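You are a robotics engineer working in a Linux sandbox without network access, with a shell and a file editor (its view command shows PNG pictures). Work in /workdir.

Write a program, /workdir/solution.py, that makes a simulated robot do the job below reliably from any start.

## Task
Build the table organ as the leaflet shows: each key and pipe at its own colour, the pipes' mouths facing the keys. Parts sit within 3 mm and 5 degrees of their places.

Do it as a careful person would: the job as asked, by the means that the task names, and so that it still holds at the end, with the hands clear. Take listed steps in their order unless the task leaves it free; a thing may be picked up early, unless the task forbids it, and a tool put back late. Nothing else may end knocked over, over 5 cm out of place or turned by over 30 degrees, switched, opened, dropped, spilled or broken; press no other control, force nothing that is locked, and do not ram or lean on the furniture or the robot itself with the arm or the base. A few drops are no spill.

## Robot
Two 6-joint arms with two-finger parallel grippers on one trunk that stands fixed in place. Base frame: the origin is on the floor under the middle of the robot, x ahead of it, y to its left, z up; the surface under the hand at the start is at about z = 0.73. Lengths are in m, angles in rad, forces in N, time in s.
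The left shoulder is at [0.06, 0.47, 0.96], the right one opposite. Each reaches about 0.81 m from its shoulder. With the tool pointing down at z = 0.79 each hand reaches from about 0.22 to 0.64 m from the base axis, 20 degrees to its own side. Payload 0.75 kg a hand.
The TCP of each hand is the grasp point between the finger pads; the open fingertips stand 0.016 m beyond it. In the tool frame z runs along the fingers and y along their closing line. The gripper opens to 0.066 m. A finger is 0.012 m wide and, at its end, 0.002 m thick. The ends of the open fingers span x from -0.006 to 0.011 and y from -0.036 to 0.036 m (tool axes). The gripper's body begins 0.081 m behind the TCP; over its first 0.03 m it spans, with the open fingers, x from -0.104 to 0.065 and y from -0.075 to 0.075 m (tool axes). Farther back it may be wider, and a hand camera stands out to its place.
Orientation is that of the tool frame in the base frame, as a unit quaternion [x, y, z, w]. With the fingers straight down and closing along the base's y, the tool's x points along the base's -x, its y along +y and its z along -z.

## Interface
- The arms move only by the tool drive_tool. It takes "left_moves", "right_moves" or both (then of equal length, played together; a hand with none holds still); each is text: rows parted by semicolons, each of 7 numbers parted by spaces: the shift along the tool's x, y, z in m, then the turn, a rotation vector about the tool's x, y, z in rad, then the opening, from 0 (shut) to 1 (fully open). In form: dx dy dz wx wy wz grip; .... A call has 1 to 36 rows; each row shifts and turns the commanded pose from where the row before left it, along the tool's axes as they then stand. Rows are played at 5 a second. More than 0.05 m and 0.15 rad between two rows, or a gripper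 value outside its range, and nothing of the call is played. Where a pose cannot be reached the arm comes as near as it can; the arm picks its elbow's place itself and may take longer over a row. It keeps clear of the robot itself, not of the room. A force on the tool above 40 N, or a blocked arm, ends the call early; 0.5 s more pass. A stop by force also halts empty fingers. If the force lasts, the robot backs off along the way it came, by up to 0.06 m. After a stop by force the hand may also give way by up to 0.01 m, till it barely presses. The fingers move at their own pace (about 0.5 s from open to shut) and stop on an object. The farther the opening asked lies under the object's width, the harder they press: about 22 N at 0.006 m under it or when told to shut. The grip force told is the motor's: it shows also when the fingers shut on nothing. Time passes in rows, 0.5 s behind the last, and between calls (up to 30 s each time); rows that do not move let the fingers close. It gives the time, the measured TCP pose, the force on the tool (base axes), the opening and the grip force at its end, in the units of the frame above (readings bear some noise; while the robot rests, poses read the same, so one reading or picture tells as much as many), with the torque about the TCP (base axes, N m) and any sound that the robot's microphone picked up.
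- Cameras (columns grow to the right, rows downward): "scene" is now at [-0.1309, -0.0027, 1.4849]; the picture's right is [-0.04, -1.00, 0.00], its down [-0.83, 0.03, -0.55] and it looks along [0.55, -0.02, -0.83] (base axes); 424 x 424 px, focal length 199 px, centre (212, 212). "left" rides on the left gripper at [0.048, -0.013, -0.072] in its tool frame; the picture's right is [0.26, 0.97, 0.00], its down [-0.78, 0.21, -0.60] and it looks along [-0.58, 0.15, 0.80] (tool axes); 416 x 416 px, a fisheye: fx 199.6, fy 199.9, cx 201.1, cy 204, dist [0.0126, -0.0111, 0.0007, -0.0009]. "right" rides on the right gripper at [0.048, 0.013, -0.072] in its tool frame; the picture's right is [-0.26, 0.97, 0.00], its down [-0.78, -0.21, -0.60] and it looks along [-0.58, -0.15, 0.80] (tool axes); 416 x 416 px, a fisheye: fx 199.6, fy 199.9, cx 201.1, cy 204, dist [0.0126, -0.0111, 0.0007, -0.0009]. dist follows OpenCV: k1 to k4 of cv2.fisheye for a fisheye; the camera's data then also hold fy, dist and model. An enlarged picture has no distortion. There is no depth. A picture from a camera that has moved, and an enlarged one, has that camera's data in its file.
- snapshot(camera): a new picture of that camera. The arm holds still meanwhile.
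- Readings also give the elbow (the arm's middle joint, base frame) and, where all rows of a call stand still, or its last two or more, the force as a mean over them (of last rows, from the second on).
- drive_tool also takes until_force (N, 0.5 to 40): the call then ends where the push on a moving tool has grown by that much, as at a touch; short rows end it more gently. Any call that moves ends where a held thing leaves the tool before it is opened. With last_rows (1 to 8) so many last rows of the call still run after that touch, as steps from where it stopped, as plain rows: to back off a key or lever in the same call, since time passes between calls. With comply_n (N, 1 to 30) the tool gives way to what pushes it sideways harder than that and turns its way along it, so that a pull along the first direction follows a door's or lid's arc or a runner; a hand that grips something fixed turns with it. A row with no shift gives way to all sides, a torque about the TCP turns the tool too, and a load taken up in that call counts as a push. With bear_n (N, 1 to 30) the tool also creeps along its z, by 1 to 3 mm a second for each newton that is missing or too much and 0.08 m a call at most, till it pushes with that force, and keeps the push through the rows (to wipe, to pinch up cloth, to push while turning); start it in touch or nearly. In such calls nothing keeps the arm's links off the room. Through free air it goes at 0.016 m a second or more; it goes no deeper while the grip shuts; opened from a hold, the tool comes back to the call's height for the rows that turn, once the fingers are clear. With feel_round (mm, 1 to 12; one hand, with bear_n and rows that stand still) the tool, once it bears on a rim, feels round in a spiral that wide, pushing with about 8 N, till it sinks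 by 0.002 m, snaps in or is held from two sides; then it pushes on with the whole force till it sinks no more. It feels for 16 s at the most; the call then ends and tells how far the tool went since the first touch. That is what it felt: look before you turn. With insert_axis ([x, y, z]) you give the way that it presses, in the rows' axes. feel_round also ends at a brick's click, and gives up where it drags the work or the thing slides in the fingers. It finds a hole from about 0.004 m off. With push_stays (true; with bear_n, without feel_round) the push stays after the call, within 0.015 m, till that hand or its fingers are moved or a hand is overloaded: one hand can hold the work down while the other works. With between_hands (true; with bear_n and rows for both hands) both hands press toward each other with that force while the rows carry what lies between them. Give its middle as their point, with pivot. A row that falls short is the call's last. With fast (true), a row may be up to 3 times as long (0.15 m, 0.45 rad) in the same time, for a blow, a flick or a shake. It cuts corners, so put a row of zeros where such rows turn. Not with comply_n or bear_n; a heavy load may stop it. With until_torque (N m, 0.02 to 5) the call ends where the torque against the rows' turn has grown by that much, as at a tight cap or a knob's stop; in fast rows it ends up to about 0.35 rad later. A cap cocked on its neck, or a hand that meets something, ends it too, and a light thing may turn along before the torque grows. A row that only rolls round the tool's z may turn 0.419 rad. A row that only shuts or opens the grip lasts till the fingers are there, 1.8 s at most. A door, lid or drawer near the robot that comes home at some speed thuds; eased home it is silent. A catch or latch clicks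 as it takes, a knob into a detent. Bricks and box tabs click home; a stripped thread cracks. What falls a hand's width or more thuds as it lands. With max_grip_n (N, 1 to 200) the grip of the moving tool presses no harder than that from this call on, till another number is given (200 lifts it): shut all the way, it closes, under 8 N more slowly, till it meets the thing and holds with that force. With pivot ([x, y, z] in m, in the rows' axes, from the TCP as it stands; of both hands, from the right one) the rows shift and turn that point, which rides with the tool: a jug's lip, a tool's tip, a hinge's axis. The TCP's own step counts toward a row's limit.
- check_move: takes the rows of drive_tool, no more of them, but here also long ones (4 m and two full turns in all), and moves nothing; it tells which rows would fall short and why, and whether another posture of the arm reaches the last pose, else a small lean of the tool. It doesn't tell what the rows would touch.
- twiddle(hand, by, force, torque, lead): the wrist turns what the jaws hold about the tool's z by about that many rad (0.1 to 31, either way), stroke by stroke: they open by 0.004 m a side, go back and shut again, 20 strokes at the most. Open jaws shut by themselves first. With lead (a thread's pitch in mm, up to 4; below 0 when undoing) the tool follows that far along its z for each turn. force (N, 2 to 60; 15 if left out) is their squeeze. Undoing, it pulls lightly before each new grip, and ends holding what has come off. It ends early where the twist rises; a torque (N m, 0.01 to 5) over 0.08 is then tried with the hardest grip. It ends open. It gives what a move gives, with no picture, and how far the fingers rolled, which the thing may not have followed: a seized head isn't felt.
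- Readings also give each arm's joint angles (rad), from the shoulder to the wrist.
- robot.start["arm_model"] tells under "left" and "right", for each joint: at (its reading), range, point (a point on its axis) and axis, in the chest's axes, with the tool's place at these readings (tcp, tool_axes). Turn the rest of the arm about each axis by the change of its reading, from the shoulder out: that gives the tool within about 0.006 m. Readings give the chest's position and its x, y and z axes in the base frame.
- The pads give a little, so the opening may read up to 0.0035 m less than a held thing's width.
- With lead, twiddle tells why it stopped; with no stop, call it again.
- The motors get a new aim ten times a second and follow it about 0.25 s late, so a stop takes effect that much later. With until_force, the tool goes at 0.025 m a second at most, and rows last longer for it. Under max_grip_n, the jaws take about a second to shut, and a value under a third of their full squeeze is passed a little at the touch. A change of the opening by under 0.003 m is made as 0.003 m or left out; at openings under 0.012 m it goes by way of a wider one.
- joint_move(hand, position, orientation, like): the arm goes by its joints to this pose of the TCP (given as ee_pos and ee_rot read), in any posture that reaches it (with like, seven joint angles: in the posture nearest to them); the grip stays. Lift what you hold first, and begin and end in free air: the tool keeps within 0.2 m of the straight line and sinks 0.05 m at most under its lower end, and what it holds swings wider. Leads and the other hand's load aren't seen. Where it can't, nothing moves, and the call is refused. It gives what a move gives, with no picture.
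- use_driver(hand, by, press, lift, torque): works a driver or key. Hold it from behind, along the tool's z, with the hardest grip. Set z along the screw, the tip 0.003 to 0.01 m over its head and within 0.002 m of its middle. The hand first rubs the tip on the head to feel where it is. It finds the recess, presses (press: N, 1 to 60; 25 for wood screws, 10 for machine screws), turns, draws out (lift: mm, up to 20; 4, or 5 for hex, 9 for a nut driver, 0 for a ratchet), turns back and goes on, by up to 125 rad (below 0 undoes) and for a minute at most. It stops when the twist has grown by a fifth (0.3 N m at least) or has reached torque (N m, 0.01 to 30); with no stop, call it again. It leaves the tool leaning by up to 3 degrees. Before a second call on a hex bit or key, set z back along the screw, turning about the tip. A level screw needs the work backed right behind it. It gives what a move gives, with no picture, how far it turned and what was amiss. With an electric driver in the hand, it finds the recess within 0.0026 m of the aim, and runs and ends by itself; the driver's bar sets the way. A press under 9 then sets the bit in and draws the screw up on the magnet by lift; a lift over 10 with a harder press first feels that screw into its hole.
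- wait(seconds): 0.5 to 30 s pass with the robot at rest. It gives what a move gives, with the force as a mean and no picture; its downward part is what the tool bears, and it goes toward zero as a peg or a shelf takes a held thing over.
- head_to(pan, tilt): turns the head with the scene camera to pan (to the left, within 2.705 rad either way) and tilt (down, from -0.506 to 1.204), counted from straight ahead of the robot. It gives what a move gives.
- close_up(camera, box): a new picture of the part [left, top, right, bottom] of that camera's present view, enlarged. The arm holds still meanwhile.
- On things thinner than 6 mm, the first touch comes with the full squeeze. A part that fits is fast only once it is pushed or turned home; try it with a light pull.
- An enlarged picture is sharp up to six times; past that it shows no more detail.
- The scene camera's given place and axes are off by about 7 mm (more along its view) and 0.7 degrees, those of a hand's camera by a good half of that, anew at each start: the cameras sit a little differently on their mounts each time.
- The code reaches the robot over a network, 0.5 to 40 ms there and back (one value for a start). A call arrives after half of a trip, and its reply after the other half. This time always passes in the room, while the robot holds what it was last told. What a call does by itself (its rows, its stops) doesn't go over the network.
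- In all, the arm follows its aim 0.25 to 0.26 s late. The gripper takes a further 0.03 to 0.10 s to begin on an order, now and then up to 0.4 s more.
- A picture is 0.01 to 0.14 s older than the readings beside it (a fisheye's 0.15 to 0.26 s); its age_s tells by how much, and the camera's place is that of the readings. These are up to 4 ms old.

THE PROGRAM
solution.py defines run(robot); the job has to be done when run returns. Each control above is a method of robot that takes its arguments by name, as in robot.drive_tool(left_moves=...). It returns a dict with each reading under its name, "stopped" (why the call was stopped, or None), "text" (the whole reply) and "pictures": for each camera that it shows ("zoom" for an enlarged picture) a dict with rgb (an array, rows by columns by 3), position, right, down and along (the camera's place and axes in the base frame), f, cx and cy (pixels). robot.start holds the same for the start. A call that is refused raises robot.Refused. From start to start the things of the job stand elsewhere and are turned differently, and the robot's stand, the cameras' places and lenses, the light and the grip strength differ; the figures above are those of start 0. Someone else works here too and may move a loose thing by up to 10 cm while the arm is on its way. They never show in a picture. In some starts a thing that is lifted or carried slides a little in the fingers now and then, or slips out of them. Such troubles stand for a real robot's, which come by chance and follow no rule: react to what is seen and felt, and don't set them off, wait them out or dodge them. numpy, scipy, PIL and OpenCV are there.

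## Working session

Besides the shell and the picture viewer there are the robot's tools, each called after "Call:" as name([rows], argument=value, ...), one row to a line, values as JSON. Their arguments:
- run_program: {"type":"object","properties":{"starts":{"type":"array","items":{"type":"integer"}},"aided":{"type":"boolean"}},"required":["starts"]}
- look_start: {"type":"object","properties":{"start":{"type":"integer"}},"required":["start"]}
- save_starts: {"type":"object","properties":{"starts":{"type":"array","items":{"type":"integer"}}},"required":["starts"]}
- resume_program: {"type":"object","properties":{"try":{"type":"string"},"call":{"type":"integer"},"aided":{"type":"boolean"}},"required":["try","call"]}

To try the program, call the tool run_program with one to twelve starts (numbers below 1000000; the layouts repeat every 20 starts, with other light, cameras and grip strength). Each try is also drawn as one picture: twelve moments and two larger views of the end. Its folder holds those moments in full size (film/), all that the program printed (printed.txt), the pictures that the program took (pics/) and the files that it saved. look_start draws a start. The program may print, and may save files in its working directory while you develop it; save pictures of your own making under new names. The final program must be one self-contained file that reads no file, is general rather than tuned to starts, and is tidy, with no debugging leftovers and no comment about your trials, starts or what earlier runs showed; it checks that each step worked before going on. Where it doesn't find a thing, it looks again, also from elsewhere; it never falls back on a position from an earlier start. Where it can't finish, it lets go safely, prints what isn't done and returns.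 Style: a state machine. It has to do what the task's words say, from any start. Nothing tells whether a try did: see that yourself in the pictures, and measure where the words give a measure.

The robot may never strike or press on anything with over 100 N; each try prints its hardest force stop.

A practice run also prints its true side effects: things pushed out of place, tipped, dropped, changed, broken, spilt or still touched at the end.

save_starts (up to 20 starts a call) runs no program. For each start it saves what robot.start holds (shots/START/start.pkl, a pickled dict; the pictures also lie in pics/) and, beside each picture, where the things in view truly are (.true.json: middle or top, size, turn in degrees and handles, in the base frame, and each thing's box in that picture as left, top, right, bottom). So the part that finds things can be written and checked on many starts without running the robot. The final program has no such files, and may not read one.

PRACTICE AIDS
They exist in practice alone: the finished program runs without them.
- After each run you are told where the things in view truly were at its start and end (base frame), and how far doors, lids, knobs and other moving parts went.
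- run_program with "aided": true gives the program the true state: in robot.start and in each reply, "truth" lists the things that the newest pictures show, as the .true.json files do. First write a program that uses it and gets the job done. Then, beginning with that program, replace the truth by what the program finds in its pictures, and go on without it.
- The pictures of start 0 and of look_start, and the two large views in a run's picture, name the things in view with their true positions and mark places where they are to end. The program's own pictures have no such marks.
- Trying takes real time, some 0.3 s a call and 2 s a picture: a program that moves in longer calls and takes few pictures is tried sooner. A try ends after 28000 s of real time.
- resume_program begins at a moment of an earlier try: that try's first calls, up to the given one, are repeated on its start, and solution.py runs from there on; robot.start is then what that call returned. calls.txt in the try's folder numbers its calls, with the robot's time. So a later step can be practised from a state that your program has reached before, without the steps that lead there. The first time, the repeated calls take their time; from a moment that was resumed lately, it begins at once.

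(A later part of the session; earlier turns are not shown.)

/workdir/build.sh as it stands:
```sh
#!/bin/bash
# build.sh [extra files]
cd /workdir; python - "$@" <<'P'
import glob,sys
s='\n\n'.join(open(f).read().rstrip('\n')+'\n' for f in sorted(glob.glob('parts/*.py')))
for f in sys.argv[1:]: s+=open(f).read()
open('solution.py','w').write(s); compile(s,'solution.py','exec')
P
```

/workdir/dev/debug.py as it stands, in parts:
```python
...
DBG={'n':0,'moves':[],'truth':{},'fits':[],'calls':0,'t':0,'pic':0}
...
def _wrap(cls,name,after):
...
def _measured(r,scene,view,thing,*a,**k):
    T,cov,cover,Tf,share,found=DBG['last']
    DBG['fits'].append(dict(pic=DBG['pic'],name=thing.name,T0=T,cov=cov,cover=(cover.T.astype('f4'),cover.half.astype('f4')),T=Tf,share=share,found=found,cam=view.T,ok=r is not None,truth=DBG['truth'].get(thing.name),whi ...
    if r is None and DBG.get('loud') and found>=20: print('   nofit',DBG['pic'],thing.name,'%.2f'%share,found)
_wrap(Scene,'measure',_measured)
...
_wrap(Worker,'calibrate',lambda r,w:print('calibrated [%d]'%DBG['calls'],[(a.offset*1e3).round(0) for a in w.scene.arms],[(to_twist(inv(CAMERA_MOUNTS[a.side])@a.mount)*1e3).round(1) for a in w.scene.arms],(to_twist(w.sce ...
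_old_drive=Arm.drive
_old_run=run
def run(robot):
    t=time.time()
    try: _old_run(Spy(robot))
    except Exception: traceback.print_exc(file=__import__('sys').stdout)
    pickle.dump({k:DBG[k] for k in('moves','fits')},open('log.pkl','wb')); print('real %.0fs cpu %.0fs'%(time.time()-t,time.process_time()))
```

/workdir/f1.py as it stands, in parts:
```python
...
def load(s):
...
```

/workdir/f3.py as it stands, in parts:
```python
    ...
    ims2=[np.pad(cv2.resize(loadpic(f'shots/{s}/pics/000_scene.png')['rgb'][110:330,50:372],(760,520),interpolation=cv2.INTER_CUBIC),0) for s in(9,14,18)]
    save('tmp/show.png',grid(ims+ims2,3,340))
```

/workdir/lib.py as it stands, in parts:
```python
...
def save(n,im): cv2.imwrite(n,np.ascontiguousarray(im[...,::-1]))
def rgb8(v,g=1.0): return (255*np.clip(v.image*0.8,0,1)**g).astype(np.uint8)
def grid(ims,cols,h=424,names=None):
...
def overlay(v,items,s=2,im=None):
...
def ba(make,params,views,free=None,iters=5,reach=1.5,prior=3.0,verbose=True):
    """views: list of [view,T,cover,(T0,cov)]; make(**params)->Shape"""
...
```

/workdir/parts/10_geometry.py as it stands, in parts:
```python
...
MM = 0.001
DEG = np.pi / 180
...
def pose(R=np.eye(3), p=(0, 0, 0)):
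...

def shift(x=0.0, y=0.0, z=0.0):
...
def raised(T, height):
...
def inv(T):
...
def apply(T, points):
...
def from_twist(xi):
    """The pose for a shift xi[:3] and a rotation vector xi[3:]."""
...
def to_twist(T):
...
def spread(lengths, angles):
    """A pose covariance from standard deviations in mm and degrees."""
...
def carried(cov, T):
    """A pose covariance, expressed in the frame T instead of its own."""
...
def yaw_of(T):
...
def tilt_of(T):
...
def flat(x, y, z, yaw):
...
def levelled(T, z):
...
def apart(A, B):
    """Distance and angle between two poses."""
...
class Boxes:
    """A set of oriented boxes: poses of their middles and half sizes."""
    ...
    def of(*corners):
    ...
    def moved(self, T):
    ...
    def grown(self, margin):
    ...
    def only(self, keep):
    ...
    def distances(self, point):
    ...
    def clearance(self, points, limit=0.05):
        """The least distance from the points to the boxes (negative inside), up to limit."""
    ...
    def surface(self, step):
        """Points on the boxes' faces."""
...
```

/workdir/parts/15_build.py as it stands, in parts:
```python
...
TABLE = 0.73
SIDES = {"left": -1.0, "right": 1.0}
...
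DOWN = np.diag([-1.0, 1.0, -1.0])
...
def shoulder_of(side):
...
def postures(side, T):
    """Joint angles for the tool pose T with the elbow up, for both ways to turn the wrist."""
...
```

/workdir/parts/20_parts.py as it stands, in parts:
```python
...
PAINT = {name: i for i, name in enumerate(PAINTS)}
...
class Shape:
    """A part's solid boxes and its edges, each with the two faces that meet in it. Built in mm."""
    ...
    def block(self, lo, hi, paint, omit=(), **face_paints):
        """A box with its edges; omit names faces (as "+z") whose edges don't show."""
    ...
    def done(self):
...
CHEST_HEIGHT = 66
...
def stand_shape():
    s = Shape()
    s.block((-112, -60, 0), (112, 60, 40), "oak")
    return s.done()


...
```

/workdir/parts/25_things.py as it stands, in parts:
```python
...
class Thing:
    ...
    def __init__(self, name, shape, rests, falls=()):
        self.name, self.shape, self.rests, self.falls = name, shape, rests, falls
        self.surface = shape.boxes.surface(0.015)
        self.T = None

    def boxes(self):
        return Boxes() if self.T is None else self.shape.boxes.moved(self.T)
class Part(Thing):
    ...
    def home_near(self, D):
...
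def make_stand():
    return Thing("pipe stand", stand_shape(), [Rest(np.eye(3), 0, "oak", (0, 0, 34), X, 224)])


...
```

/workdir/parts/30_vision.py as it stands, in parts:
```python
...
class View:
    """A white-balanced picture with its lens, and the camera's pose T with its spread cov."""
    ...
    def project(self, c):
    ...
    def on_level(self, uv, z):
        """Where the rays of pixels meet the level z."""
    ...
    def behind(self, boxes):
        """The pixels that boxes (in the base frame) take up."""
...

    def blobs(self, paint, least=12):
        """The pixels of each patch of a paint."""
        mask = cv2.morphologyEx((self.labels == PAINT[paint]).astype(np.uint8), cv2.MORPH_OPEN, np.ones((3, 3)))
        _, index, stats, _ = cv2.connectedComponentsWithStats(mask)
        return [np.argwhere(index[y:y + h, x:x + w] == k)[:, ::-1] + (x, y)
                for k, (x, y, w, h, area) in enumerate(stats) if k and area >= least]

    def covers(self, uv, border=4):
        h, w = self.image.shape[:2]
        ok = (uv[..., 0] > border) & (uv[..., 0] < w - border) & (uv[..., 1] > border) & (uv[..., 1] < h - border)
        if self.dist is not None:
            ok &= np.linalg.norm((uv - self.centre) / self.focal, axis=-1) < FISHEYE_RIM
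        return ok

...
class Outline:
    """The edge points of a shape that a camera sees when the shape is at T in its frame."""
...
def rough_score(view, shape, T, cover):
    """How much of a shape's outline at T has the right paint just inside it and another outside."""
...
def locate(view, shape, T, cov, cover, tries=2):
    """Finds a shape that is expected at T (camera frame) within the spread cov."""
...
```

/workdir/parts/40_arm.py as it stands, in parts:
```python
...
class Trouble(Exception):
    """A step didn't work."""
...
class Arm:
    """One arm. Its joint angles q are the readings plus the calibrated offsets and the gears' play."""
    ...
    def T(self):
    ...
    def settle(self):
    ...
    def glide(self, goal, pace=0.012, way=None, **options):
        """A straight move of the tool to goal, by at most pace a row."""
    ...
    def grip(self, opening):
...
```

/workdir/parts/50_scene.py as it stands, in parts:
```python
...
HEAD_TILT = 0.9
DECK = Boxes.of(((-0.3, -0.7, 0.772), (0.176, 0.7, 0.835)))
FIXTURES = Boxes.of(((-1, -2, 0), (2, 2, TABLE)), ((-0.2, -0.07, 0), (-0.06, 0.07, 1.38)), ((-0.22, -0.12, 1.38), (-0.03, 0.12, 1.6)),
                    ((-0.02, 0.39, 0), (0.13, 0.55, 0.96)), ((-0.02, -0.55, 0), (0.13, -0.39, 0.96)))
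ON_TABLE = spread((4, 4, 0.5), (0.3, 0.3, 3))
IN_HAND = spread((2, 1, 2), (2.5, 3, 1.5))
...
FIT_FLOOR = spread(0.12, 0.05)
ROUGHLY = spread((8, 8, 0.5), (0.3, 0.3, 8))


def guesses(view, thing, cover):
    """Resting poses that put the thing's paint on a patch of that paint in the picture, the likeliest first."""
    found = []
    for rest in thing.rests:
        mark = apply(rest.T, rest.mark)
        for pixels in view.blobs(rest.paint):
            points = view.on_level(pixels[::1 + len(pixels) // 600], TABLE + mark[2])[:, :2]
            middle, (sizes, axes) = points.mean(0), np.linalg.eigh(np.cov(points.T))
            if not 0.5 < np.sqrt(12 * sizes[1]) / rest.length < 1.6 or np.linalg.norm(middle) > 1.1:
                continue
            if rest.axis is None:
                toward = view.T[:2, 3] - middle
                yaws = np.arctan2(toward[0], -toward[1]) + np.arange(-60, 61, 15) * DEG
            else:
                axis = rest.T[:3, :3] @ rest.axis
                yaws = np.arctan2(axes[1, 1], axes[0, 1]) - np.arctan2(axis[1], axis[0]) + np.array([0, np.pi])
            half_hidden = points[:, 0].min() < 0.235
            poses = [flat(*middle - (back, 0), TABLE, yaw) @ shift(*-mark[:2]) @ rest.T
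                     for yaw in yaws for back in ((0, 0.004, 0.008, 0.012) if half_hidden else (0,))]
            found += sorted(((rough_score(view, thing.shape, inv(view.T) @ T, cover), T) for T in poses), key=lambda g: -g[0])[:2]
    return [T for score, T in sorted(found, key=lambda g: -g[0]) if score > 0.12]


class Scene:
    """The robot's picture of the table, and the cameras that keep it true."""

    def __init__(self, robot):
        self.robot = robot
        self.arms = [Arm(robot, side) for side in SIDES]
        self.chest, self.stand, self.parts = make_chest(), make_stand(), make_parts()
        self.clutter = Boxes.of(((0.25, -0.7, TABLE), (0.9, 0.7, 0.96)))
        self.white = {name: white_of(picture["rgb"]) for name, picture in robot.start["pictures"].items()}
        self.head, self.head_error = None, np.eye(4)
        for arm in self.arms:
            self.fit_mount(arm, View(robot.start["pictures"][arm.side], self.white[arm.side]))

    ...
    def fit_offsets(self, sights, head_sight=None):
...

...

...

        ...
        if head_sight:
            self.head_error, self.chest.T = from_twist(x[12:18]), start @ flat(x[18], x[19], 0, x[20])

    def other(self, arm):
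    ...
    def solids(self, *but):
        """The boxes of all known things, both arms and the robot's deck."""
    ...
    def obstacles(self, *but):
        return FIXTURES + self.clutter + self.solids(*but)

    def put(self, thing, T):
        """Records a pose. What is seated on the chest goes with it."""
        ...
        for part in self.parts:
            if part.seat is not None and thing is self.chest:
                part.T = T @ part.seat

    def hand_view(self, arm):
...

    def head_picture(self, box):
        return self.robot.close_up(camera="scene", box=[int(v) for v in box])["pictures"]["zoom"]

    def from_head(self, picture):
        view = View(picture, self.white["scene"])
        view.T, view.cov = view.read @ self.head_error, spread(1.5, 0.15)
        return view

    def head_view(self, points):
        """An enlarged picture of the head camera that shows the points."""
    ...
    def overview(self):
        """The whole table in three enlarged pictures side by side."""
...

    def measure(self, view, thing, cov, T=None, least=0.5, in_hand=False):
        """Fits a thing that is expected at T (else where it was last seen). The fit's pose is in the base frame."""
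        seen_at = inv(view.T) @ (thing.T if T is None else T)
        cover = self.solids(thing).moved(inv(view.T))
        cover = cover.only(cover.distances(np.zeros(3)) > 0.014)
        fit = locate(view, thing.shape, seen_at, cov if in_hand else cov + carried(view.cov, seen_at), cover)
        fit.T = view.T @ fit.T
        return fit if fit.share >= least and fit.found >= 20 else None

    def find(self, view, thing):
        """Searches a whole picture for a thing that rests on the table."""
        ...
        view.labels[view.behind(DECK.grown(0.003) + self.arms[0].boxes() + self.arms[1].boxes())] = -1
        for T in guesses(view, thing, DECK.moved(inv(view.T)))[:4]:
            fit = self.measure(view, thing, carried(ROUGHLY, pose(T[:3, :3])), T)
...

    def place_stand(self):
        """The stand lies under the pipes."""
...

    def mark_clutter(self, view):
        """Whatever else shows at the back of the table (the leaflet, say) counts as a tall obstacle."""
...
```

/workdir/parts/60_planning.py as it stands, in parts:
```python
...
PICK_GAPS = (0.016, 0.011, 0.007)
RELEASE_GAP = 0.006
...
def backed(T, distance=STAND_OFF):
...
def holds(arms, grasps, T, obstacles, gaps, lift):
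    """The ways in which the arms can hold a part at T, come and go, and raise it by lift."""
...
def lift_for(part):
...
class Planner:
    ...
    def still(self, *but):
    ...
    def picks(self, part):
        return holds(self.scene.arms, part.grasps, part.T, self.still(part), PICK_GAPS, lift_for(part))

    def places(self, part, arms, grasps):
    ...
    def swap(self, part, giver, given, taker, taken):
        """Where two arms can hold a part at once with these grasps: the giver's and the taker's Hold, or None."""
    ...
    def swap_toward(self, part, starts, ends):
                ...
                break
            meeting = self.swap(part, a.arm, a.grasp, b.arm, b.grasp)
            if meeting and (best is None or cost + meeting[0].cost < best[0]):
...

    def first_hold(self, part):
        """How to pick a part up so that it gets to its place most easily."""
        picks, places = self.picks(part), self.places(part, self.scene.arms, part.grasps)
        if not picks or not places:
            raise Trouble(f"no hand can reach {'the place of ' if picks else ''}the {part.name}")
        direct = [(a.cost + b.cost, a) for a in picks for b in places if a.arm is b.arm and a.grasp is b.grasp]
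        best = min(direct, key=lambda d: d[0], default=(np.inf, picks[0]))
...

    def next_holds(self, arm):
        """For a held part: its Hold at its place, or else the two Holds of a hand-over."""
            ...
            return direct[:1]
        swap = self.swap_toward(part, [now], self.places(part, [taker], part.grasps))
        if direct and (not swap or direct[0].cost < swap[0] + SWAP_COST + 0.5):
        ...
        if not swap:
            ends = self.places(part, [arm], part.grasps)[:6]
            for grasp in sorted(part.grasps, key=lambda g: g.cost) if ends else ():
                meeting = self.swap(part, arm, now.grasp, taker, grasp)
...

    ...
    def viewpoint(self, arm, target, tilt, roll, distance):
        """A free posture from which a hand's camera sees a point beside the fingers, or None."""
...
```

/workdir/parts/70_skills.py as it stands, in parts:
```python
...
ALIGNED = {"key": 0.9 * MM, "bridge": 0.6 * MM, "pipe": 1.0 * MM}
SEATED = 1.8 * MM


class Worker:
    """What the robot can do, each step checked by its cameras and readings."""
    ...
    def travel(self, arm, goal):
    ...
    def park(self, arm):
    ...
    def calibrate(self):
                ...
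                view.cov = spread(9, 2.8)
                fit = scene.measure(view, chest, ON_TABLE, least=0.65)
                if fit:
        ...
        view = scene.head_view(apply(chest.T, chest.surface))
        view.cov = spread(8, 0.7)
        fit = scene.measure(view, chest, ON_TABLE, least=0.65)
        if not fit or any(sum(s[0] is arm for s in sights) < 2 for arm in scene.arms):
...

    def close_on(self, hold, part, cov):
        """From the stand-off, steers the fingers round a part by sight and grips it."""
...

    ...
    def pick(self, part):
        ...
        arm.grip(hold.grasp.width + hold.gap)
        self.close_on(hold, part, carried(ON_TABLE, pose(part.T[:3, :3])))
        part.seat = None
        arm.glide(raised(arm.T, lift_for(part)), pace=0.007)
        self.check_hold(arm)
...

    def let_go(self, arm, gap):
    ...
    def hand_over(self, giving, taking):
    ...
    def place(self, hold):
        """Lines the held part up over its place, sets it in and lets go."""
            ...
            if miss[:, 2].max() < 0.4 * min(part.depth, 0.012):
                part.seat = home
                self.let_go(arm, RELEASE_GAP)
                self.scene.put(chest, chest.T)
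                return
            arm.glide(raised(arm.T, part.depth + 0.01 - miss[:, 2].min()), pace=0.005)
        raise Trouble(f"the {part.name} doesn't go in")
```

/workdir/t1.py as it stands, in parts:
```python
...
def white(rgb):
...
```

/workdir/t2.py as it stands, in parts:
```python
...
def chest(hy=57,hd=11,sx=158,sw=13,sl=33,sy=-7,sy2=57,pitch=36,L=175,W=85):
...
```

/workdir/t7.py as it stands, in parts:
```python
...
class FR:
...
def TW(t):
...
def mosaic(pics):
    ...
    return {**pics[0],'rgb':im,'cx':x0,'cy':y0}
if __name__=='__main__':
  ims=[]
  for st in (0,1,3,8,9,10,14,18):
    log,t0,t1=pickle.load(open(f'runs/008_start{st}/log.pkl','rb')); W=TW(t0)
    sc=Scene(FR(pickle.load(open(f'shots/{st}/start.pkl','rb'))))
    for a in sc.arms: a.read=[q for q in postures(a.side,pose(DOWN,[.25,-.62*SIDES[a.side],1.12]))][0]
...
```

```bash
cd /workdir && python - <<'P'
f='parts/50_scene.py'; s=open(f).read()
a=s.index('def guesses('); b=s.index('class Scene:')
s=s[:a]+'''def guesses(view, thing, rests, level, cover):
    """Resting poses that put the thing's paint on a patch of that paint in the picture, the likeliest first."""
    found = []
    for rest in rests:
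        mark = apply(rest.T, rest.mark)
        for pixels in view.blobs(rest.paint):
            points = view.on_level(pixels[::1 + len(pixels) // 600], level + mark[2])[:, :2]
            middle, (sizes, axes) = points.mean(0), np.linalg.eigh(np.cov(points.T))
            if not 0.5 < np.sqrt(12 * sizes[1]) / rest.length < 1.6 or np.linalg.norm(middle) > 1.1:
                continue
            if rest.axis is None:
                toward = view.T[:2, 3] - middle
                yaws = np.arctan2(toward[0], -toward[1]) + np.arange(-60, 61, 15) * DEG
            else:
                axis = rest.T[:3, :3] @ rest.axis
                yaws = np.arctan2(axes[1, 1], axes[0, 1]) - np.arctan2(axis[1], axis[0]) + np.array([0, np.pi])
            half_hidden = points[:, 0].min() < 0.235
            poses = [flat(*middle - (back, 0), level, yaw) @ shift(*-mark[:2]) @ rest.T
                     for yaw in yaws for back in ((0, 0.004, 0.008, 0.012) if half_hidden else (0,))]
            found += sorted(((rough_score(view, thing.shape, inv(view.T) @ T, cover), T) for T in poses), key=lambda g: -g[0])[:2]
    return [T for score, T in sorted(found, key=lambda g: -g[0]) if score > 0.12]


'''+s[b:]
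s=s.replace("guesses(view, thing, DECK.moved(inv(view.T)))","guesses(view, thing, thing.rests, TABLE, DECK.moved(inv(view.T)))")
open(f,'w').write(s)
P
cat > t10.py <<'P'
exec(open('t7.py').read().split("if __name__")[0])
ims=[]
for st in (0,1,3,8,9,10,14,18):
    log,t0,t1=pickle.load(open(f'runs/008_start{st}/log.pkl','rb')); W=TW(t0)
    sc=Scene(FR(pickle.load(open(f'shots/{st}/start.pkl','rb'))))
    for a in sc.arms: a.read=[q for q in postures(a.side,pose(DOWN,[.25,-.62*SIDES[a.side],1.12]))][0]
    v=View(mosaic([l[3] for l in log[:3]]),sc.white['scene']); f=sc.find(v,sc.chest); C=raised(W['chest'],.002)
    v.T=C@inv(f.T)@v.T; v.cov=spread(1.5,.15); sc.chest.T=C
    for p in sc.parts[:10]+sc.parts[:9:-1]:
        f=sc.find(v,p); p.T=f and f.T
    sc.place_stand(); S=sc.stand.T; g=sc.measure(v,sc.stand,spread((15,25,.5),(.3,.3,5)),least=0); sc.stand.T=None; f=sc.find(v,sc.stand)
    print(st,g and ('%.2f'%g.share,(to_twist(inv(S)@g.T)*1e3).round(0)),f and ('%.2f'%f.share,(to_twist(inv(g.T)@f.T)*1e3).round(0)))
    u=v.project(apply(inv(v.T),S[:3,3])).astype(int); im=overlay(v,[(sc.stand.shape,inv(v.T)@g.T,sc.solids().moved(inv(v.T)))],1); im=np.pad(im,((200,200),(200,200),(0,0))); ims.append(im[u[1]+20:u[1]+320,u[0]+30:u[0]+370])
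    lab=np.pad(np.where((v.labels==PAINT['oak'])[...,None],(255,0,0),rgb8(v)).astype('u1'),((200,200),(200,200),(0,0))); ims.append(lab[u[1]+20:u[1]+320,u[0]+30:u[0]+370])
save('tmp/show.png',grid(ims,6,220))
P
python t10.py
```

```text
0 ('0.87', array([-5.,  5.,  5., -9., -3.,  3.])) None
1 ('0.80', array([ 1.,  8.,  7., -2.,  1., -3.])) None
3 ('0.88', array([-4.,  4.,  3., -6., -3.,  6.])) None
8 ('0.88', array([ -5.,   6.,   5., -11.,  -5.,   3.])) None
9 ('0.89', array([-3.,  6.,  5., -9., -0.,  1.])) None
10 ('0.78', array([ 22.,   6.,   8., -11.,  -7.,   4.])) None
14 ('0.98', array([  0.,   6.,   5., -11.,  -1.,   6.])) None
18 ('0.87', array([  3.,   6.,   5., -10.,  -0.,  -3.])) None
```

View /workdir/tmp/show.png

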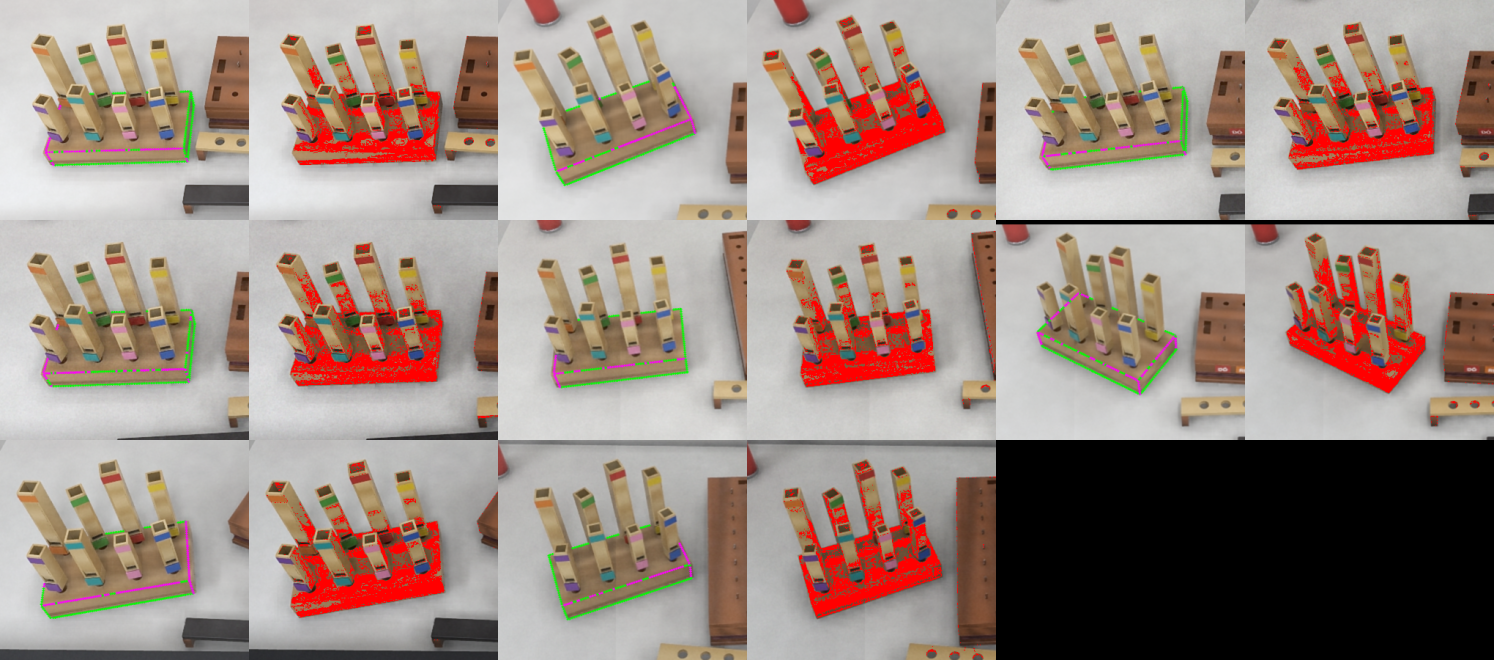

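```bash
cd /workdir && cat > t10.py <<'P'
exec(open('t7.py').read().split("if __name__")[0])
V=[]
for st in (0,1,3,8,9,14,18):
    log,t0,t1=pickle.load(open(f'runs/008_start{st}/log.pkl','rb')); W=TW(t0)
    sc=Scene(FR(pickle.load(open(f'shots/{st}/start.pkl','rb'))))
    for a in sc.arms: a.read=[q for q in postures(a.side,pose(DOWN,[.25,-.62*SIDES[a.side],1.12]))][0]
    v=View(mosaic([l[3] for l in log[:3]]),sc.white['scene']); f=sc.find(v,sc.chest); C=raised(W['chest'],.002)
    v.T=C@inv(f.T)@v.T; v.cov=spread(1.5,.15); sc.chest.T=C
    for p in sc.parts[:10]+sc.parts[:9:-1]:
        f=sc.find(v,p); p.T=f and f.T
    sc.place_stand(); S=sc.stand.T; g=sc.measure(v,sc.stand,spread((15,25,.5),(.3,.3,5)),least=0)
    T=inv(v.T)@levelled(g.T,TABLE); V.append([v,T,sc.solids(sc.stand).moved(inv(v.T)),(T,spread((15,15,2),(.3,.3,5)))])
def mk(a=112,b=60,h=40):
    s=Shape(); s.block((-a,-b,0),(a,b,h),'oak'); return s.done()
P=dict(a=112,b=60,h=40)
for r in (4,2.5,1.5): P=ba(mk,P,V,reach=r,prior=10)
P
python t10.py
```

```text
a=115.02(0.13) b=61.64(0.14) h=38.68(0.20) rms 0.188 n 1003
a=115.12(0.13) b=61.92(0.14) h=37.97(0.19) rms 0.173 n 1000
a=115.13(0.13) b=61.97(0.14) h=37.86(0.19) rms 0.174 n 1003
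```

```bash
cd /workdir && python - <<'P'
f='parts/20_parts.py'; s=open(f).read()
s=s.replace("(-112, -60, 0), (112, 60, 40)","(-115, -62, 0), (115, 62, 38)"); open(f,'w').write(s)
f='parts/25_things.py'; s=open(f).read()
s=s.replace('"oak", (0, 0, 34), X, 224','"oak", (0, 0, 30), X, 230'); open(f,'w').write(s)
f='parts/30_vision.py'; s=open(f).read()
a=s.index('    def blobs('); b=s.index('    def covers(')
s=s[:a]+'''    def blobs(self, paint, ignore, gap):
        """The pixels of each patch of a paint. Patches that are nearer to each other than gap count as one."""
        mask = cv2.morphologyEx(((self.labels == PAINT[paint]) & ~ignore).astype(np.uint8), cv2.MORPH_OPEN, np.ones((3, 3)))
        _, index, stats, _ = cv2.connectedComponentsWithStats(cv2.dilate(mask, np.ones((gap, gap))))
        index *= mask
        patches = [np.argwhere(index[y:y + h, x:x + w] == k)[:, ::-1] + (x, y) for k, (x, y, w, h, _) in enumerate(stats) if k]
        return [pixels for pixels in patches if len(pixels) >= 12]

'''+s[b:]
open(f,'w').write(s)

f='parts/50_scene.py'; s=open(f).read()
s=s.replace('''ROUGHLY = spread((8, 8, 0.5), (0.3, 0.3, 8))
''','''ROUGHLY = spread((8, 8, 0.5), (0.3, 0.3, 8))
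ASKEW = spread(7, 10)
WOODS = ("oak", "pine")


def upright(cov, T):
    """A spread along the base's axes, expressed in the frame of a thing at T."""
    return carried(cov, pose(T[:3, :3]))
''')
s=s.replace("def guesses(view, thing, rests, level, cover):","def guesses(view, thing, rests, level, ignore):")
s=s.replace("""    found = []
    for rest in rests:
        mark = apply(rest.T, rest.mark)
        for pixels in view.blobs(rest.paint):""","""    found, cover = [], DECK.moved(inv(view.T))
    for rest in rests:
        mark = apply(rest.T, rest.mark)
        for pixels in view.blobs(rest.paint, ignore[rest.paint in WOODS], 15 if rest.paint == "oak" else 1):""")
a=s.index('    def find(self'); b=s.index('    def mark_clutter')
s=s[:a]+'''    def in_sight(self, view, thing):
        line = Outline(view, thing.shape, inv(view.T) @ thing.T, self.cover(view, thing))
        return (line.inner != line.outer).sum() > 35

    def find(self, view, thing, fallen=False):
        """Searches a whole picture for a thing as it is laid out on the table, or else as it may have fallen."""
        robot = view.behind(DECK.grown(0.003) + self.arms[0].boxes() + self.arms[1].boxes())
        ignore = robot, robot | view.behind(sum((p.boxes() for p in self.parts if p.kind != "key"), Boxes()).grown(0.002))
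        ways = [(thing.rests, TABLE, (4 if thing is self.stand else 1) * ROUGHLY)]
        if fallen:
            ways += [(thing.falls, TABLE, ROUGHLY + spread(1, 2))]
            ways += [(thing.rests + thing.falls, TABLE + level * MM, ASKEW) for level in (10, 40, CHEST_HEIGHT + 8)]
        best = None
        for rests, level, cov in ways:
            for T in guesses(view, thing, rests, level, ignore)[:4]:
                fit = self.measure(view, thing, upright(cov, T), T)
                if fit and (best is None or fit.share > best.share + 0.03):
                    best = fit
                if best and best.share > (0.88 if fallen else 0.75):
                    return best
        return best

    def loose(self):
        """The things that stand by themselves, in the order in which they hide each other."""
        parts = [p for p in self.parts if p.seat is None and all(arm.part is not p for arm in self.arms)]
        return [self.chest] + sorted(parts, key=lambda p: p.kind == "pipe" and p.surface[:, 2].max()) + [self.stand]

    def missing(self):
        return [thing for thing in self.loose() if thing.T is None]

    def check(self, view):
        """Forgets the poses of loose things that the view shows to be gone."""
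        for thing in self.loose():
            if thing.T is not None and self.in_sight(view, thing):
                fit = self.measure(view, thing, upright(ON_TABLE, thing.T))
                self.put(thing, fit.T if fit else None)

    def search(self, view):
        """Looks for the things whose poses aren't known."""
        for fallen in (False, True):
            for thing in self.missing():
                fit = self.find(view, thing, fallen) if thing.handled or not fallen else None
                if fit and (fit.share > 0.75 or fallen or not thing.handled):
                    self.put(thing, fit.T)

'''+s[b:]
s=s.replace('''        cover = self.solids(thing).moved(inv(view.T))
        cover = cover.only(cover.distances(np.zeros(3)) > 0.014)
        fit = locate(view, thing.shape, seen_at, cov if in_hand else cov + carried(view.cov, seen_at), cover)
''','''        fit = locate(view, thing.shape, seen_at, cov if in_hand else cov + carried(view.cov, seen_at), self.cover(view, thing))
''')
s=s.replace('''    def measure(self''','''    def cover(self, view, thing):
        """What may hide a thing from a camera, in that camera's frame."""
        cover = self.solids(thing).moved(inv(view.T))
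        return cover.only(cover.distances(np.zeros(3)) > 0.014)

    def measure(self''')
s=s.replace('''            if part.seat is not None and thing is self.chest:
                part.T = T @ part.seat''','''            if part.seat is not None and thing is self.chest:
                part.T = None if T is None else T @ part.seat''')
s=s.replace('''        return FIXTURES + self.clutter + self.solids(*but)
''','''        """Also the clutter, and the room over the stand while a pipe hasn't been found."""
        unseen = self.stand.T is not None and any(p.kind == "pipe" and p.T is None and not p.handled for p in self.parts)
        return FIXTURES + self.clutter + self.solids(*but) + (OVER_STAND.moved(self.stand.T) if unseen else Boxes())
''')
s=s.replace("ON_TABLE = ","OVER_STAND = Boxes.of(((-0.105, -0.055, 0), (0.105, 0.055, 0.216)))\nON_TABLE = ",1)
s=s.replace("view.read @ self.head_error, spread(1.5, 0.15)","view.read @ self.head_error, spread(1.5, 0.15) if self.calibrated else view.cov")
s=s.replace("self.head, self.head_error = None, np.eye(4)","self.head, self.head_error, self.calibrated = None, np.eye(4), False")
s=s.replace("""            self.head_error, self.chest.T = from_twist(x[12:18]), start @ flat(x[18], x[19], 0, x[20])
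""","""            self.head_error, self.calibrated = from_twist(x[12:18]), True
            self.chest.T = start @ flat(x[18], x[19], 0, x[20])
""")
s=s.replace('''    def head_picture(self''','''    def aim_head(self):
        self.robot.head_to(pan=0.0, tilt=HEAD_TILT)
        self.robot.wait(seconds=0.5)
        self.head = View(self.robot.snapshot(camera="scene")["pictures"]["scene"], self.white["scene"])

    def head_picture(self''')
s=s.replace('''    def head_picture(self, box):
''','''    def head_picture(self, box):
        for arm in self.arms:
            arm.settle()
''')
open(f,'w').write(s)
f='parts/25_things.py'; s=open(f).read()
s=s.replace("        self.T = None\n\n    def boxes","        self.T, self.handled = None, False\n\n    def boxes"); open(f,'w').write(s)

f='parts/60_planning.py'; s=open(f).read()
s=s.replace('''        return holds(self.scene.arms, part.grasps, part.T, self.still(part), PICK_GAPS, lift_for(part))''','''        grasps = part.grasps + (part.spare if tilt_of(part.T) > 30 * DEG else [])
        return holds(self.scene.arms, grasps, part.T, self.still(part), PICK_GAPS, lift_for(part))''')
s=s.replace("self.places(part, self.scene.arms, part.grasps)","self.places(part, self.scene.arms, part.square)").replace("a.grasp is b.grasp","a.grasp.square is b.grasp")
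s=s.replace("self.places(part, [taker], part.grasps)","self.places(part, [taker], part.square)").replace("self.places(part, [arm], part.grasps)","self.places(part, [arm], part.square)").replace("sorted(part.grasps, key","sorted(part.square, key")
s=s.replace("self.swap(part, a.arm, a.grasp, b.arm, b.grasp)","self.swap(part, a.arm, a.grasp.square, b.arm, b.grasp)")
open(f,'w').write(s)

f='parts/70_skills.py'; s=open(f).read()
s=s.replace("""        self.close_on(hold, part, carried(ON_TABLE, pose(part.T[:3, :3])))
        part.seat = None
""","""        part.handled = True
        self.close_on(hold, part, upright(ON_TABLE, part.T))
""")
s=s.replace('''        view.cov = spread(8, 0.7)
        fit = scene.measure(view, chest, ON_TABLE, least=0.65)''','''        fit = scene.measure(view, chest, ON_TABLE, least=0.65)''')
s=s.replace('''    def close_on(self''','''    def look_around(self):
        """Searches with the hands' cameras for what the head's hasn't found."""
        scene = self.scene
        spots = [(x, y, TABLE) for x in (0.33, 0.56) for y in (-0.4, -0.13, 0.13, 0.4)]
        if scene.stand.T is not None and any(p.T is None and p.kind == "pipe" for p in scene.parts):
            spots = [apply(scene.stand.T, (x, 0, 0.1)) for x in (0, -0.06, 0.06)] + spots
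        for spot in np.array(spots):
            arm = min(scene.arms, key=lambda a: np.linalg.norm(spot - shoulder_of(a.side)))
            q = self.planner.viewpoint(arm, spot, 40 if spot[2] > TABLE else 15, 0, 0.25)
            if q is not None and scene.missing():
                self.park(scene.other(arm))
                self.travel(arm, q)
                scene.search(scene.hand_view(arm))

    def close_on(self''')
s=s.replace('''                part.seat = home
                self.let_go(arm, RELEASE_GAP)
                self.scene.put(chest, chest.T)
                return
''','''                return self.let_go(arm, RELEASE_GAP)
''')
s+='''
    def withdraw(self, arm):
        """Takes an empty hand straight back from whatever it is near."""
        if self.scene.obstacles(arm).clearance(apply(arm.T, arm.points())) < 0.02:
            arm.grip(max(arm.opening, arm.width + RELEASE_GAP))
            arm.glide(backed(arm.T, 0.04), pace=0.01)

    def seen_on_chest(self, view, part):
        """A part's pose in the chest's frame, if the view shows it about where it was left."""
        scene, D = self.scene, inv(self.scene.chest.T) @ part.T
        base = scene.measure(view, scene.chest, ON_TABLE)
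        fit = base and scene.measure(view, part, SETTLED[part.kind], base.T @ D, in_hand=True)
        return inv(base.T) @ fit.T if fit else None
'''
s=s.replace("SEATED = 1.8 * MM\n",'''SETTLED = {"key": spread(1.5, 2), "bridge": spread(1.5, (2, 0.7, 0.5)), "pipe": spread(1.5, (1, 1, 4))}
''')
open(f,'w').write(s)
P
cat > parts/80_job.py <<'P'
# ---------------------------------------------------------------- the job

MOST_OFF, MOST_TURNED = 2.4 * MM, 4 * DEG
MOST_SETBACKS = 7


def sits_right(part, D):
    """Whether a part at D in the chest's frame is in its place."""
    home, middle = part.home_near(D), part.surface.mean(0)
    points = np.vstack([part.feet, middle])
    return np.linalg.norm(apply(D, points) - apply(home, points), axis=1).max() < MOST_OFF and apart(home, D)[1] < MOST_TURNED


class Job:
    """The state machine. Each state does one step and returns the next state, or None at the end."""

    def __init__(self, robot):
        self.robot, self.worker = robot, Worker(robot)
        self.scene, self.planner = self.worker.scene, self.worker.planner
        self.part = self.arm = None
        self.setbacks = {part: 0 for part in self.scene.parts + [None]}

    def run(self):
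        state = self.begin
        while state:
            try:
                state = state()
            except (Trouble, self.robot.Refused, np.linalg.LinAlgError) as trouble:
                print(f"Setback: {trouble}.")
                self.setbacks[self.part] += 1
                state = self.recover if self.setbacks[None] < MOST_SETBACKS else self.report

    def begin(self):
        self.scene.aim_head()
        return self.survey

    def survey(self):
        """Finds everything with the head's camera, the hands out of its way."""
        scene = self.scene
        for arm in scene.arms:
            self.worker.park(arm)
        view = scene.overview()
        scene.check(view)
        scene.search(view)
        if scene.chest.T is None:
            self.worker.look_around()
        if scene.chest.T is None:
            raise Trouble("the chest isn't to be seen")
        scene.mark_clutter(view)
        if not scene.calibrated:
            return self.calibrate
        return self.look_around if any(self.setbacks.get(thing, 0) < MOST_SETBACKS for thing in scene.missing()) else self.choose

    def calibrate(self):
        self.worker.calibrate()
        for thing in self.scene.loose()[1:]:
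            thing.T = None
        return self.survey

    def look_around(self):
        self.worker.look_around()
        return self.choose

    def choose(self):
        """Takes up the next part in the leaflet's order."""
        self.part = next((p for p in self.scene.parts if p.seat is None and self.setbacks[p] < MOST_SETBACKS), None)
        if self.part is None:
            return self.inspect
        if self.part.T is None:
            raise Trouble(f"the {self.part.name} isn't to be seen")
        return self.fetch

    def fetch(self):
        scene = self.scene
        known = len(scene.missing())
        scene.check(scene.overview())
        if len(scene.missing()) > known:
            return self.survey
        self.arm = self.worker.pick(self.part)
        return self.carry

    def carry(self):
        """Sets the held part in its place, or passes it to the hand that can."""
        plan = self.planner.next_holds(self.arm)
        if len(plan) == 2:
            self.arm = self.worker.hand_over(*plan)
            return self.carry
        self.worker.place(plan[0])
        return self.verify

    def verify(self):
        """Checks that the part that was let go sits in its place."""
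        scene, part = self.scene, self.part
        D = self.worker.seen_on_chest(scene.hand_view(self.arm), part)
        if D is None or not sits_right(part, D):
            self.worker.park(self.arm)
            D = self.worker.seen_on_chest(scene.head_view(apply(scene.chest.T, ORGAN)), part)
        if D is None or not sits_right(part, D):
            part.T = None if D is None else scene.chest.T @ D
            raise Trouble(f"the {part.name} doesn't sit right")
        part.seat, part.T = D, scene.chest.T @ D
        return self.choose

    def recover(self):
        """After a setback: goes on with what is still in a hand, else looks at the table anew."""
        if self.part and self.setbacks[self.part] > MOST_SETBACKS + 2:
            self.part = None
        for arm in self.scene.arms:
            if arm.part and arm.width < 0.006:
                arm.part.T = arm.part = None
            if not arm.part:
                self.worker.withdraw(arm)
        self.arm = next((arm for arm in self.scene.arms if arm.part), None)
        return self.carry if self.arm else self.survey

    def inspect(self):
        for arm in self.scene.arms:
            self.worker.park(arm)
        return self.report

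    def report(self):
        undone = [part.name for part in self.scene.parts if part.seat is None]
        print("Not in place: " + ", ".join(undone) + "." if undone else "The organ is built.")


def run(robot):
    Job(robot).run()
P
sed -i 's/^KEY_Y, RAIL_Y.*/&\nORGAN = np.array([(x, y, z) for x in (-175, 175) for y in (-85, 85) for z in (-CHEST_HEIGHT, 205)]) * MM/' parts/20_parts.py
cat > t10.py <<'P'
exec(open('t7.py').read().split("if __name__")[0])
for st in (0,1,3,8,9,10,14,18):
    log,t0,t1=pickle.load(open(f'runs/008_start{st}/log.pkl','rb')); W=TW(t0)
    sc=Scene(FR(pickle.load(open(f'shots/{st}/start.pkl','rb'))))
    for a in sc.arms: a.read=[q for q in postures(a.side,pose(DOWN,[.25,-.62*SIDES[a.side],1.12]))][0]
    v=View(mosaic([l[3] for l in log[:3]]),sc.white['scene']); t=time.time(); sc.search(v); print(st,'%.1f'%(time.time()-t),[m.name for m in sc.missing()],sc.stand.T is not None and (sc.stand.T[:3,3].round(3),round(yaw_of(sc.stand.T)/DEG)),end=' ')
    t=time.time(); sc.check(v); print('%.1f'%(time.time()-t),[m.name for m in sc.missing()])
P
python t10.py
```

```text
0 2.4 ['pipe stand'] False 1.4 ['pipe stand']
1 2.5 ['key rail'] (array([0.472, 0.35 , 0.749]), -61) 1.2 ['key rail']
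3 1.9 ['pipe stand'] False 1.1 ['pipe stand']
8 2.0 ['pipe stand'] False 1.1 ['pipe stand']
9 3.1 [] (array([0.491, 0.231, 0.719]), 99) 1.6 []
10 3.3 ['purple pipe', 'teal pipe', 'orange pipe'] (array([0.554, 0.182, 0.731]), -120) 1.2 ['purple pipe', 'teal pipe', 'orange pipe']
14 2.4 ['pipe stand'] False 1.5 ['pipe stand']
18 2.4 [] (array([0.497, 0.226, 0.725]), 114) 1.3 []
```

```bash
cd /workdir && python - <<'P'
f='parts/50_scene.py'; s=open(f).read()
s=s.replace('''            half_hidden = points[:, 0].min() < 0.235
            poses = [flat(*middle - (back, 0), level, yaw) @ shift(*-mark[:2]) @ rest.T
                     for yaw in yaws for back in ((0, 0.004, 0.008, 0.012) if half_hidden else (0,))]
''','''            slips = [(-back, 0) for back in ((0, 4, 8, 12) if points[:, 0].min() < DECK_SHADOW else (0,))]
            if rest.paint == "oak":
                yaws, slips = yaws[0] + np.arange(-15, 16, 5) * DEG, list(product(range(-16, 33, 8), range(-20, 21, 10)))
            poses = [flat(*middle + np.array(slip) * MM, level, yaw) @ shift(*-mark[:2]) @ rest.T for yaw in yaws for slip in slips]
''')
s=s.replace("FIXTURES = ","DECK_SHADOW = 0.235\nFIXTURES = ",1).replace("(4 if thing is self.stand else 1) * ROUGHLY","ROUGHLY")
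open(f,'w').write(s)
P
python t10.py
```

```text
0 2.5 [] (array([0.418, 0.299, 0.712]), 92) 1.2 []
1 3.0 ['key rail'] (array([0.472, 0.349, 0.749]), 119) 1.7 ['key rail']
3 3.0 [] (array([0.441, 0.355, 0.723]), 98) 1.2 []
8 3.2 [] (array([0.406, 0.294, 0.726]), 92) 1.4 []
9 4.1 [] (array([0.492, 0.231, 0.719]), 99) 1.8 []
10 4.3 ['purple pipe', 'teal pipe', 'orange pipe'] (array([0.554, 0.182, 0.731]), 60) 1.3 ['purple pipe', 'teal pipe', 'orange pipe']
14 3.1 [] (array([0.366, 0.32 , 0.72 ]), 102) 1.4 []
18 2.9 [] (array([0.497, 0.226, 0.725]), 114) 1.5 []
```

```bash
cd /workdir && python - <<'P'
f='dev/debug.py'; s=open(f).read()
s=s.replace("_old_drive=Arm.drive\n",'''def _verified(r,job):
    p=job.part; H=p.home_near(p.seat); print('  SEATED [%d]'%DBG['calls'],p.name,(to_twist(inv(H)@p.seat)/np.r_[[MM]*3,[DEG]*3]).round(1),'%.2f'%DBG['fits'][-1]['share'])
_wrap(Job,'verify',_verified)
_wrap(Job,'survey',lambda r,j:print('survey [%d] missing'%DBG['calls'],[t.name for t in j.scene.missing()]))
_wrap(Job,'look_around',lambda r,j:print('looked [%d] missing'%DBG['calls'],[t.name for t in j.scene.missing()]))
def _skip(r,j,robot):
    for i,p in enumerate(j.scene.parts):
        if i not in TODO: j.setbacks[p]=MOST_SETBACKS
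_wrap(Job,'__init__',_skip)
TODO=range(18)
QUIET=True
''')
s=s.replace("""    t=time.time()
    try:""","""    import sys,io
    t=time.time(); out=sys.stdout; DBG['loud']=1; sys.stdout=open('full.txt','w',buffering=1)
    try:""")
s=s.replace("print('real %.0fs cpu %.0fs'%(time.time()-t,time.process_time()))","""print('real %.0fs cpu %.0fs'%(time.time()-t,time.process_time()))
    sys.stdout.close(); sys.stdout=out; txt=open('full.txt').read().splitlines()
    print('\\n'.join([l[:150] for l in txt[:-3] if l.startswith(('Setback','Traceback'))][:12]+[l[:200] for l in txt[-3:]]))""")
s=s.replace("if r is None and DBG.get('loud') and found>=20","if r is None and DBG.get('loud') and found>=20 and share>.3")
open(f,'w').write(s)
P
echo 'TODO=[8,9,10,11,17]' > dev/todo.py; ./build.sh dev/debug.py dev/todo.py
```

```text
(no output)
```

Call:
run_program(starts=[5], aided=true)

```text
start 5: the program ran to its end; ended at 463 s after 560 calls; force stops 1, the hardest at 40 N; side effects: organ rack is still touched; organ rack does not stay where it was left; picture: runs/015_start5/film.png
truly, at the start (base frame, m): organ wind chest middle [0.493, -0.05, 0.769], turned -90.0 degrees; black key rail middle [0.265, -0.043, 0.748], turned -96.0 degrees; pipe rack board middle [0.352, -0.054, 0.75], turned -98.0 degrees; red organ key middle [0.494, -0.343, 0.738], turned -112.0 degrees; orange organ key middle [0.376, -0.391, 0.738], turned -99.0 degrees; yellow organ key middle [0.425, -0.525, 0.738], turned -41.0 degrees; green organ key middle [0.359, -0.256, 0.738], turned 88.0 degrees; teal organ key middle [0.282, -0.376, 0.738], turned -8.0 degrees; blue organ key middle [0.49, -0.453, 0.738], turned 179.0 degrees; purple organ key middle [0.369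, -0.327, 0.738], turned -97.0 degrees; pink organ key middle [0.469, -0.266, 0.738], turned 78.0 degrees; red lipped organ pipe middle [0.455, 0.23, 0.841], turned -88.0 degrees; orange lipped organ pipe middle [0.467, 0.346, 0.833], turned -110.0 degrees; yellow lipped organ pipe middle [0.449, 0.172, 0.825], turned -91.0 degrees; green lipped organ pipe middle [0.461, 0.287, 0.821], turned -76.0 degrees; teal lipped organ pipe middle [0.389, 0.295, 0.815], turned -102.0 degrees
truly, at the end (base frame, m): organ wind chest middle [0.477, -0.061, 0.769], turned -90.0 degrees; black key rail middle [0.468, -0.061, 0.807], turned 90.0 degrees; pipe rack board middle [0.533, -0.06, 0.823], turned -90.0 degrees; red organ key middle [0.494, -0.343, 0.738], turned -112.0 degrees; orange organ key middle [0.376, -0.391, 0.738], turned -99.0 degrees; yellow organ key middle [0.425, -0.525, 0.738], turned -41.0 degrees; green organ key middle [0.359, -0.256, 0.738], turned 88.0 degrees; teal organ key middle [0.282, -0.376, 0.738], turned -8.0 degrees; blue organ key middle [0.49, -0.453, 0.738], turned 179.0 degrees; purple organ key middle [0.369, -0.327, 0.738], turned -97.0 degrees; pink organ key middle [0.469, -0.266, 0.738], turned 78.0 degrees; red lipped organ pipe middle [0.455, 0.23, 0.841], turned -88.0 degrees; orange lipped organ pipe middle [0.467, 0.346, 0.833], turned -110.0 degrees; yellow lipped organ pipe middle [0.449, 0.172, 0.825], turned -91.0 degrees; green lipped organ pipe middle [0.461, 0.287, 0.821], turned -76.0 degrees; teal lipped organ pipe middle [0.389, 0.295, 0.815], turned -102.0 degrees
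Setback: row 1 steps farther than a row can; nothing moved.
Setback: the key rail doesn't sit right.
Setback: the key rail isn't in the hand as it should be.
Setback: the key rail isn't where it was.
Setback: the key rail isn't where it was.
Setback: the key rail isn't where it was.
Setback: the key rail isn't where it was.
Setback: the chest isn't where it was.
Setback: the right arm was stopped: stopped (right hand): the force on the tool passed its limit at 40 N (the readings are from after the stop); the c
Setback: the chest isn't where it was.
Setback: the chest isn't where it was.
Setback: the chest isn't where it was.
Setback: the chest isn't where it was.
Not in place: red key, orange key, yellow key, green key, teal key, blue key, purple key, pink key, key rail, pipe rack, red pipe, orange pipe, yellow pipe, green pipe, teal pipe, blue pipe, purple pi
real 555s cpu 79s
```

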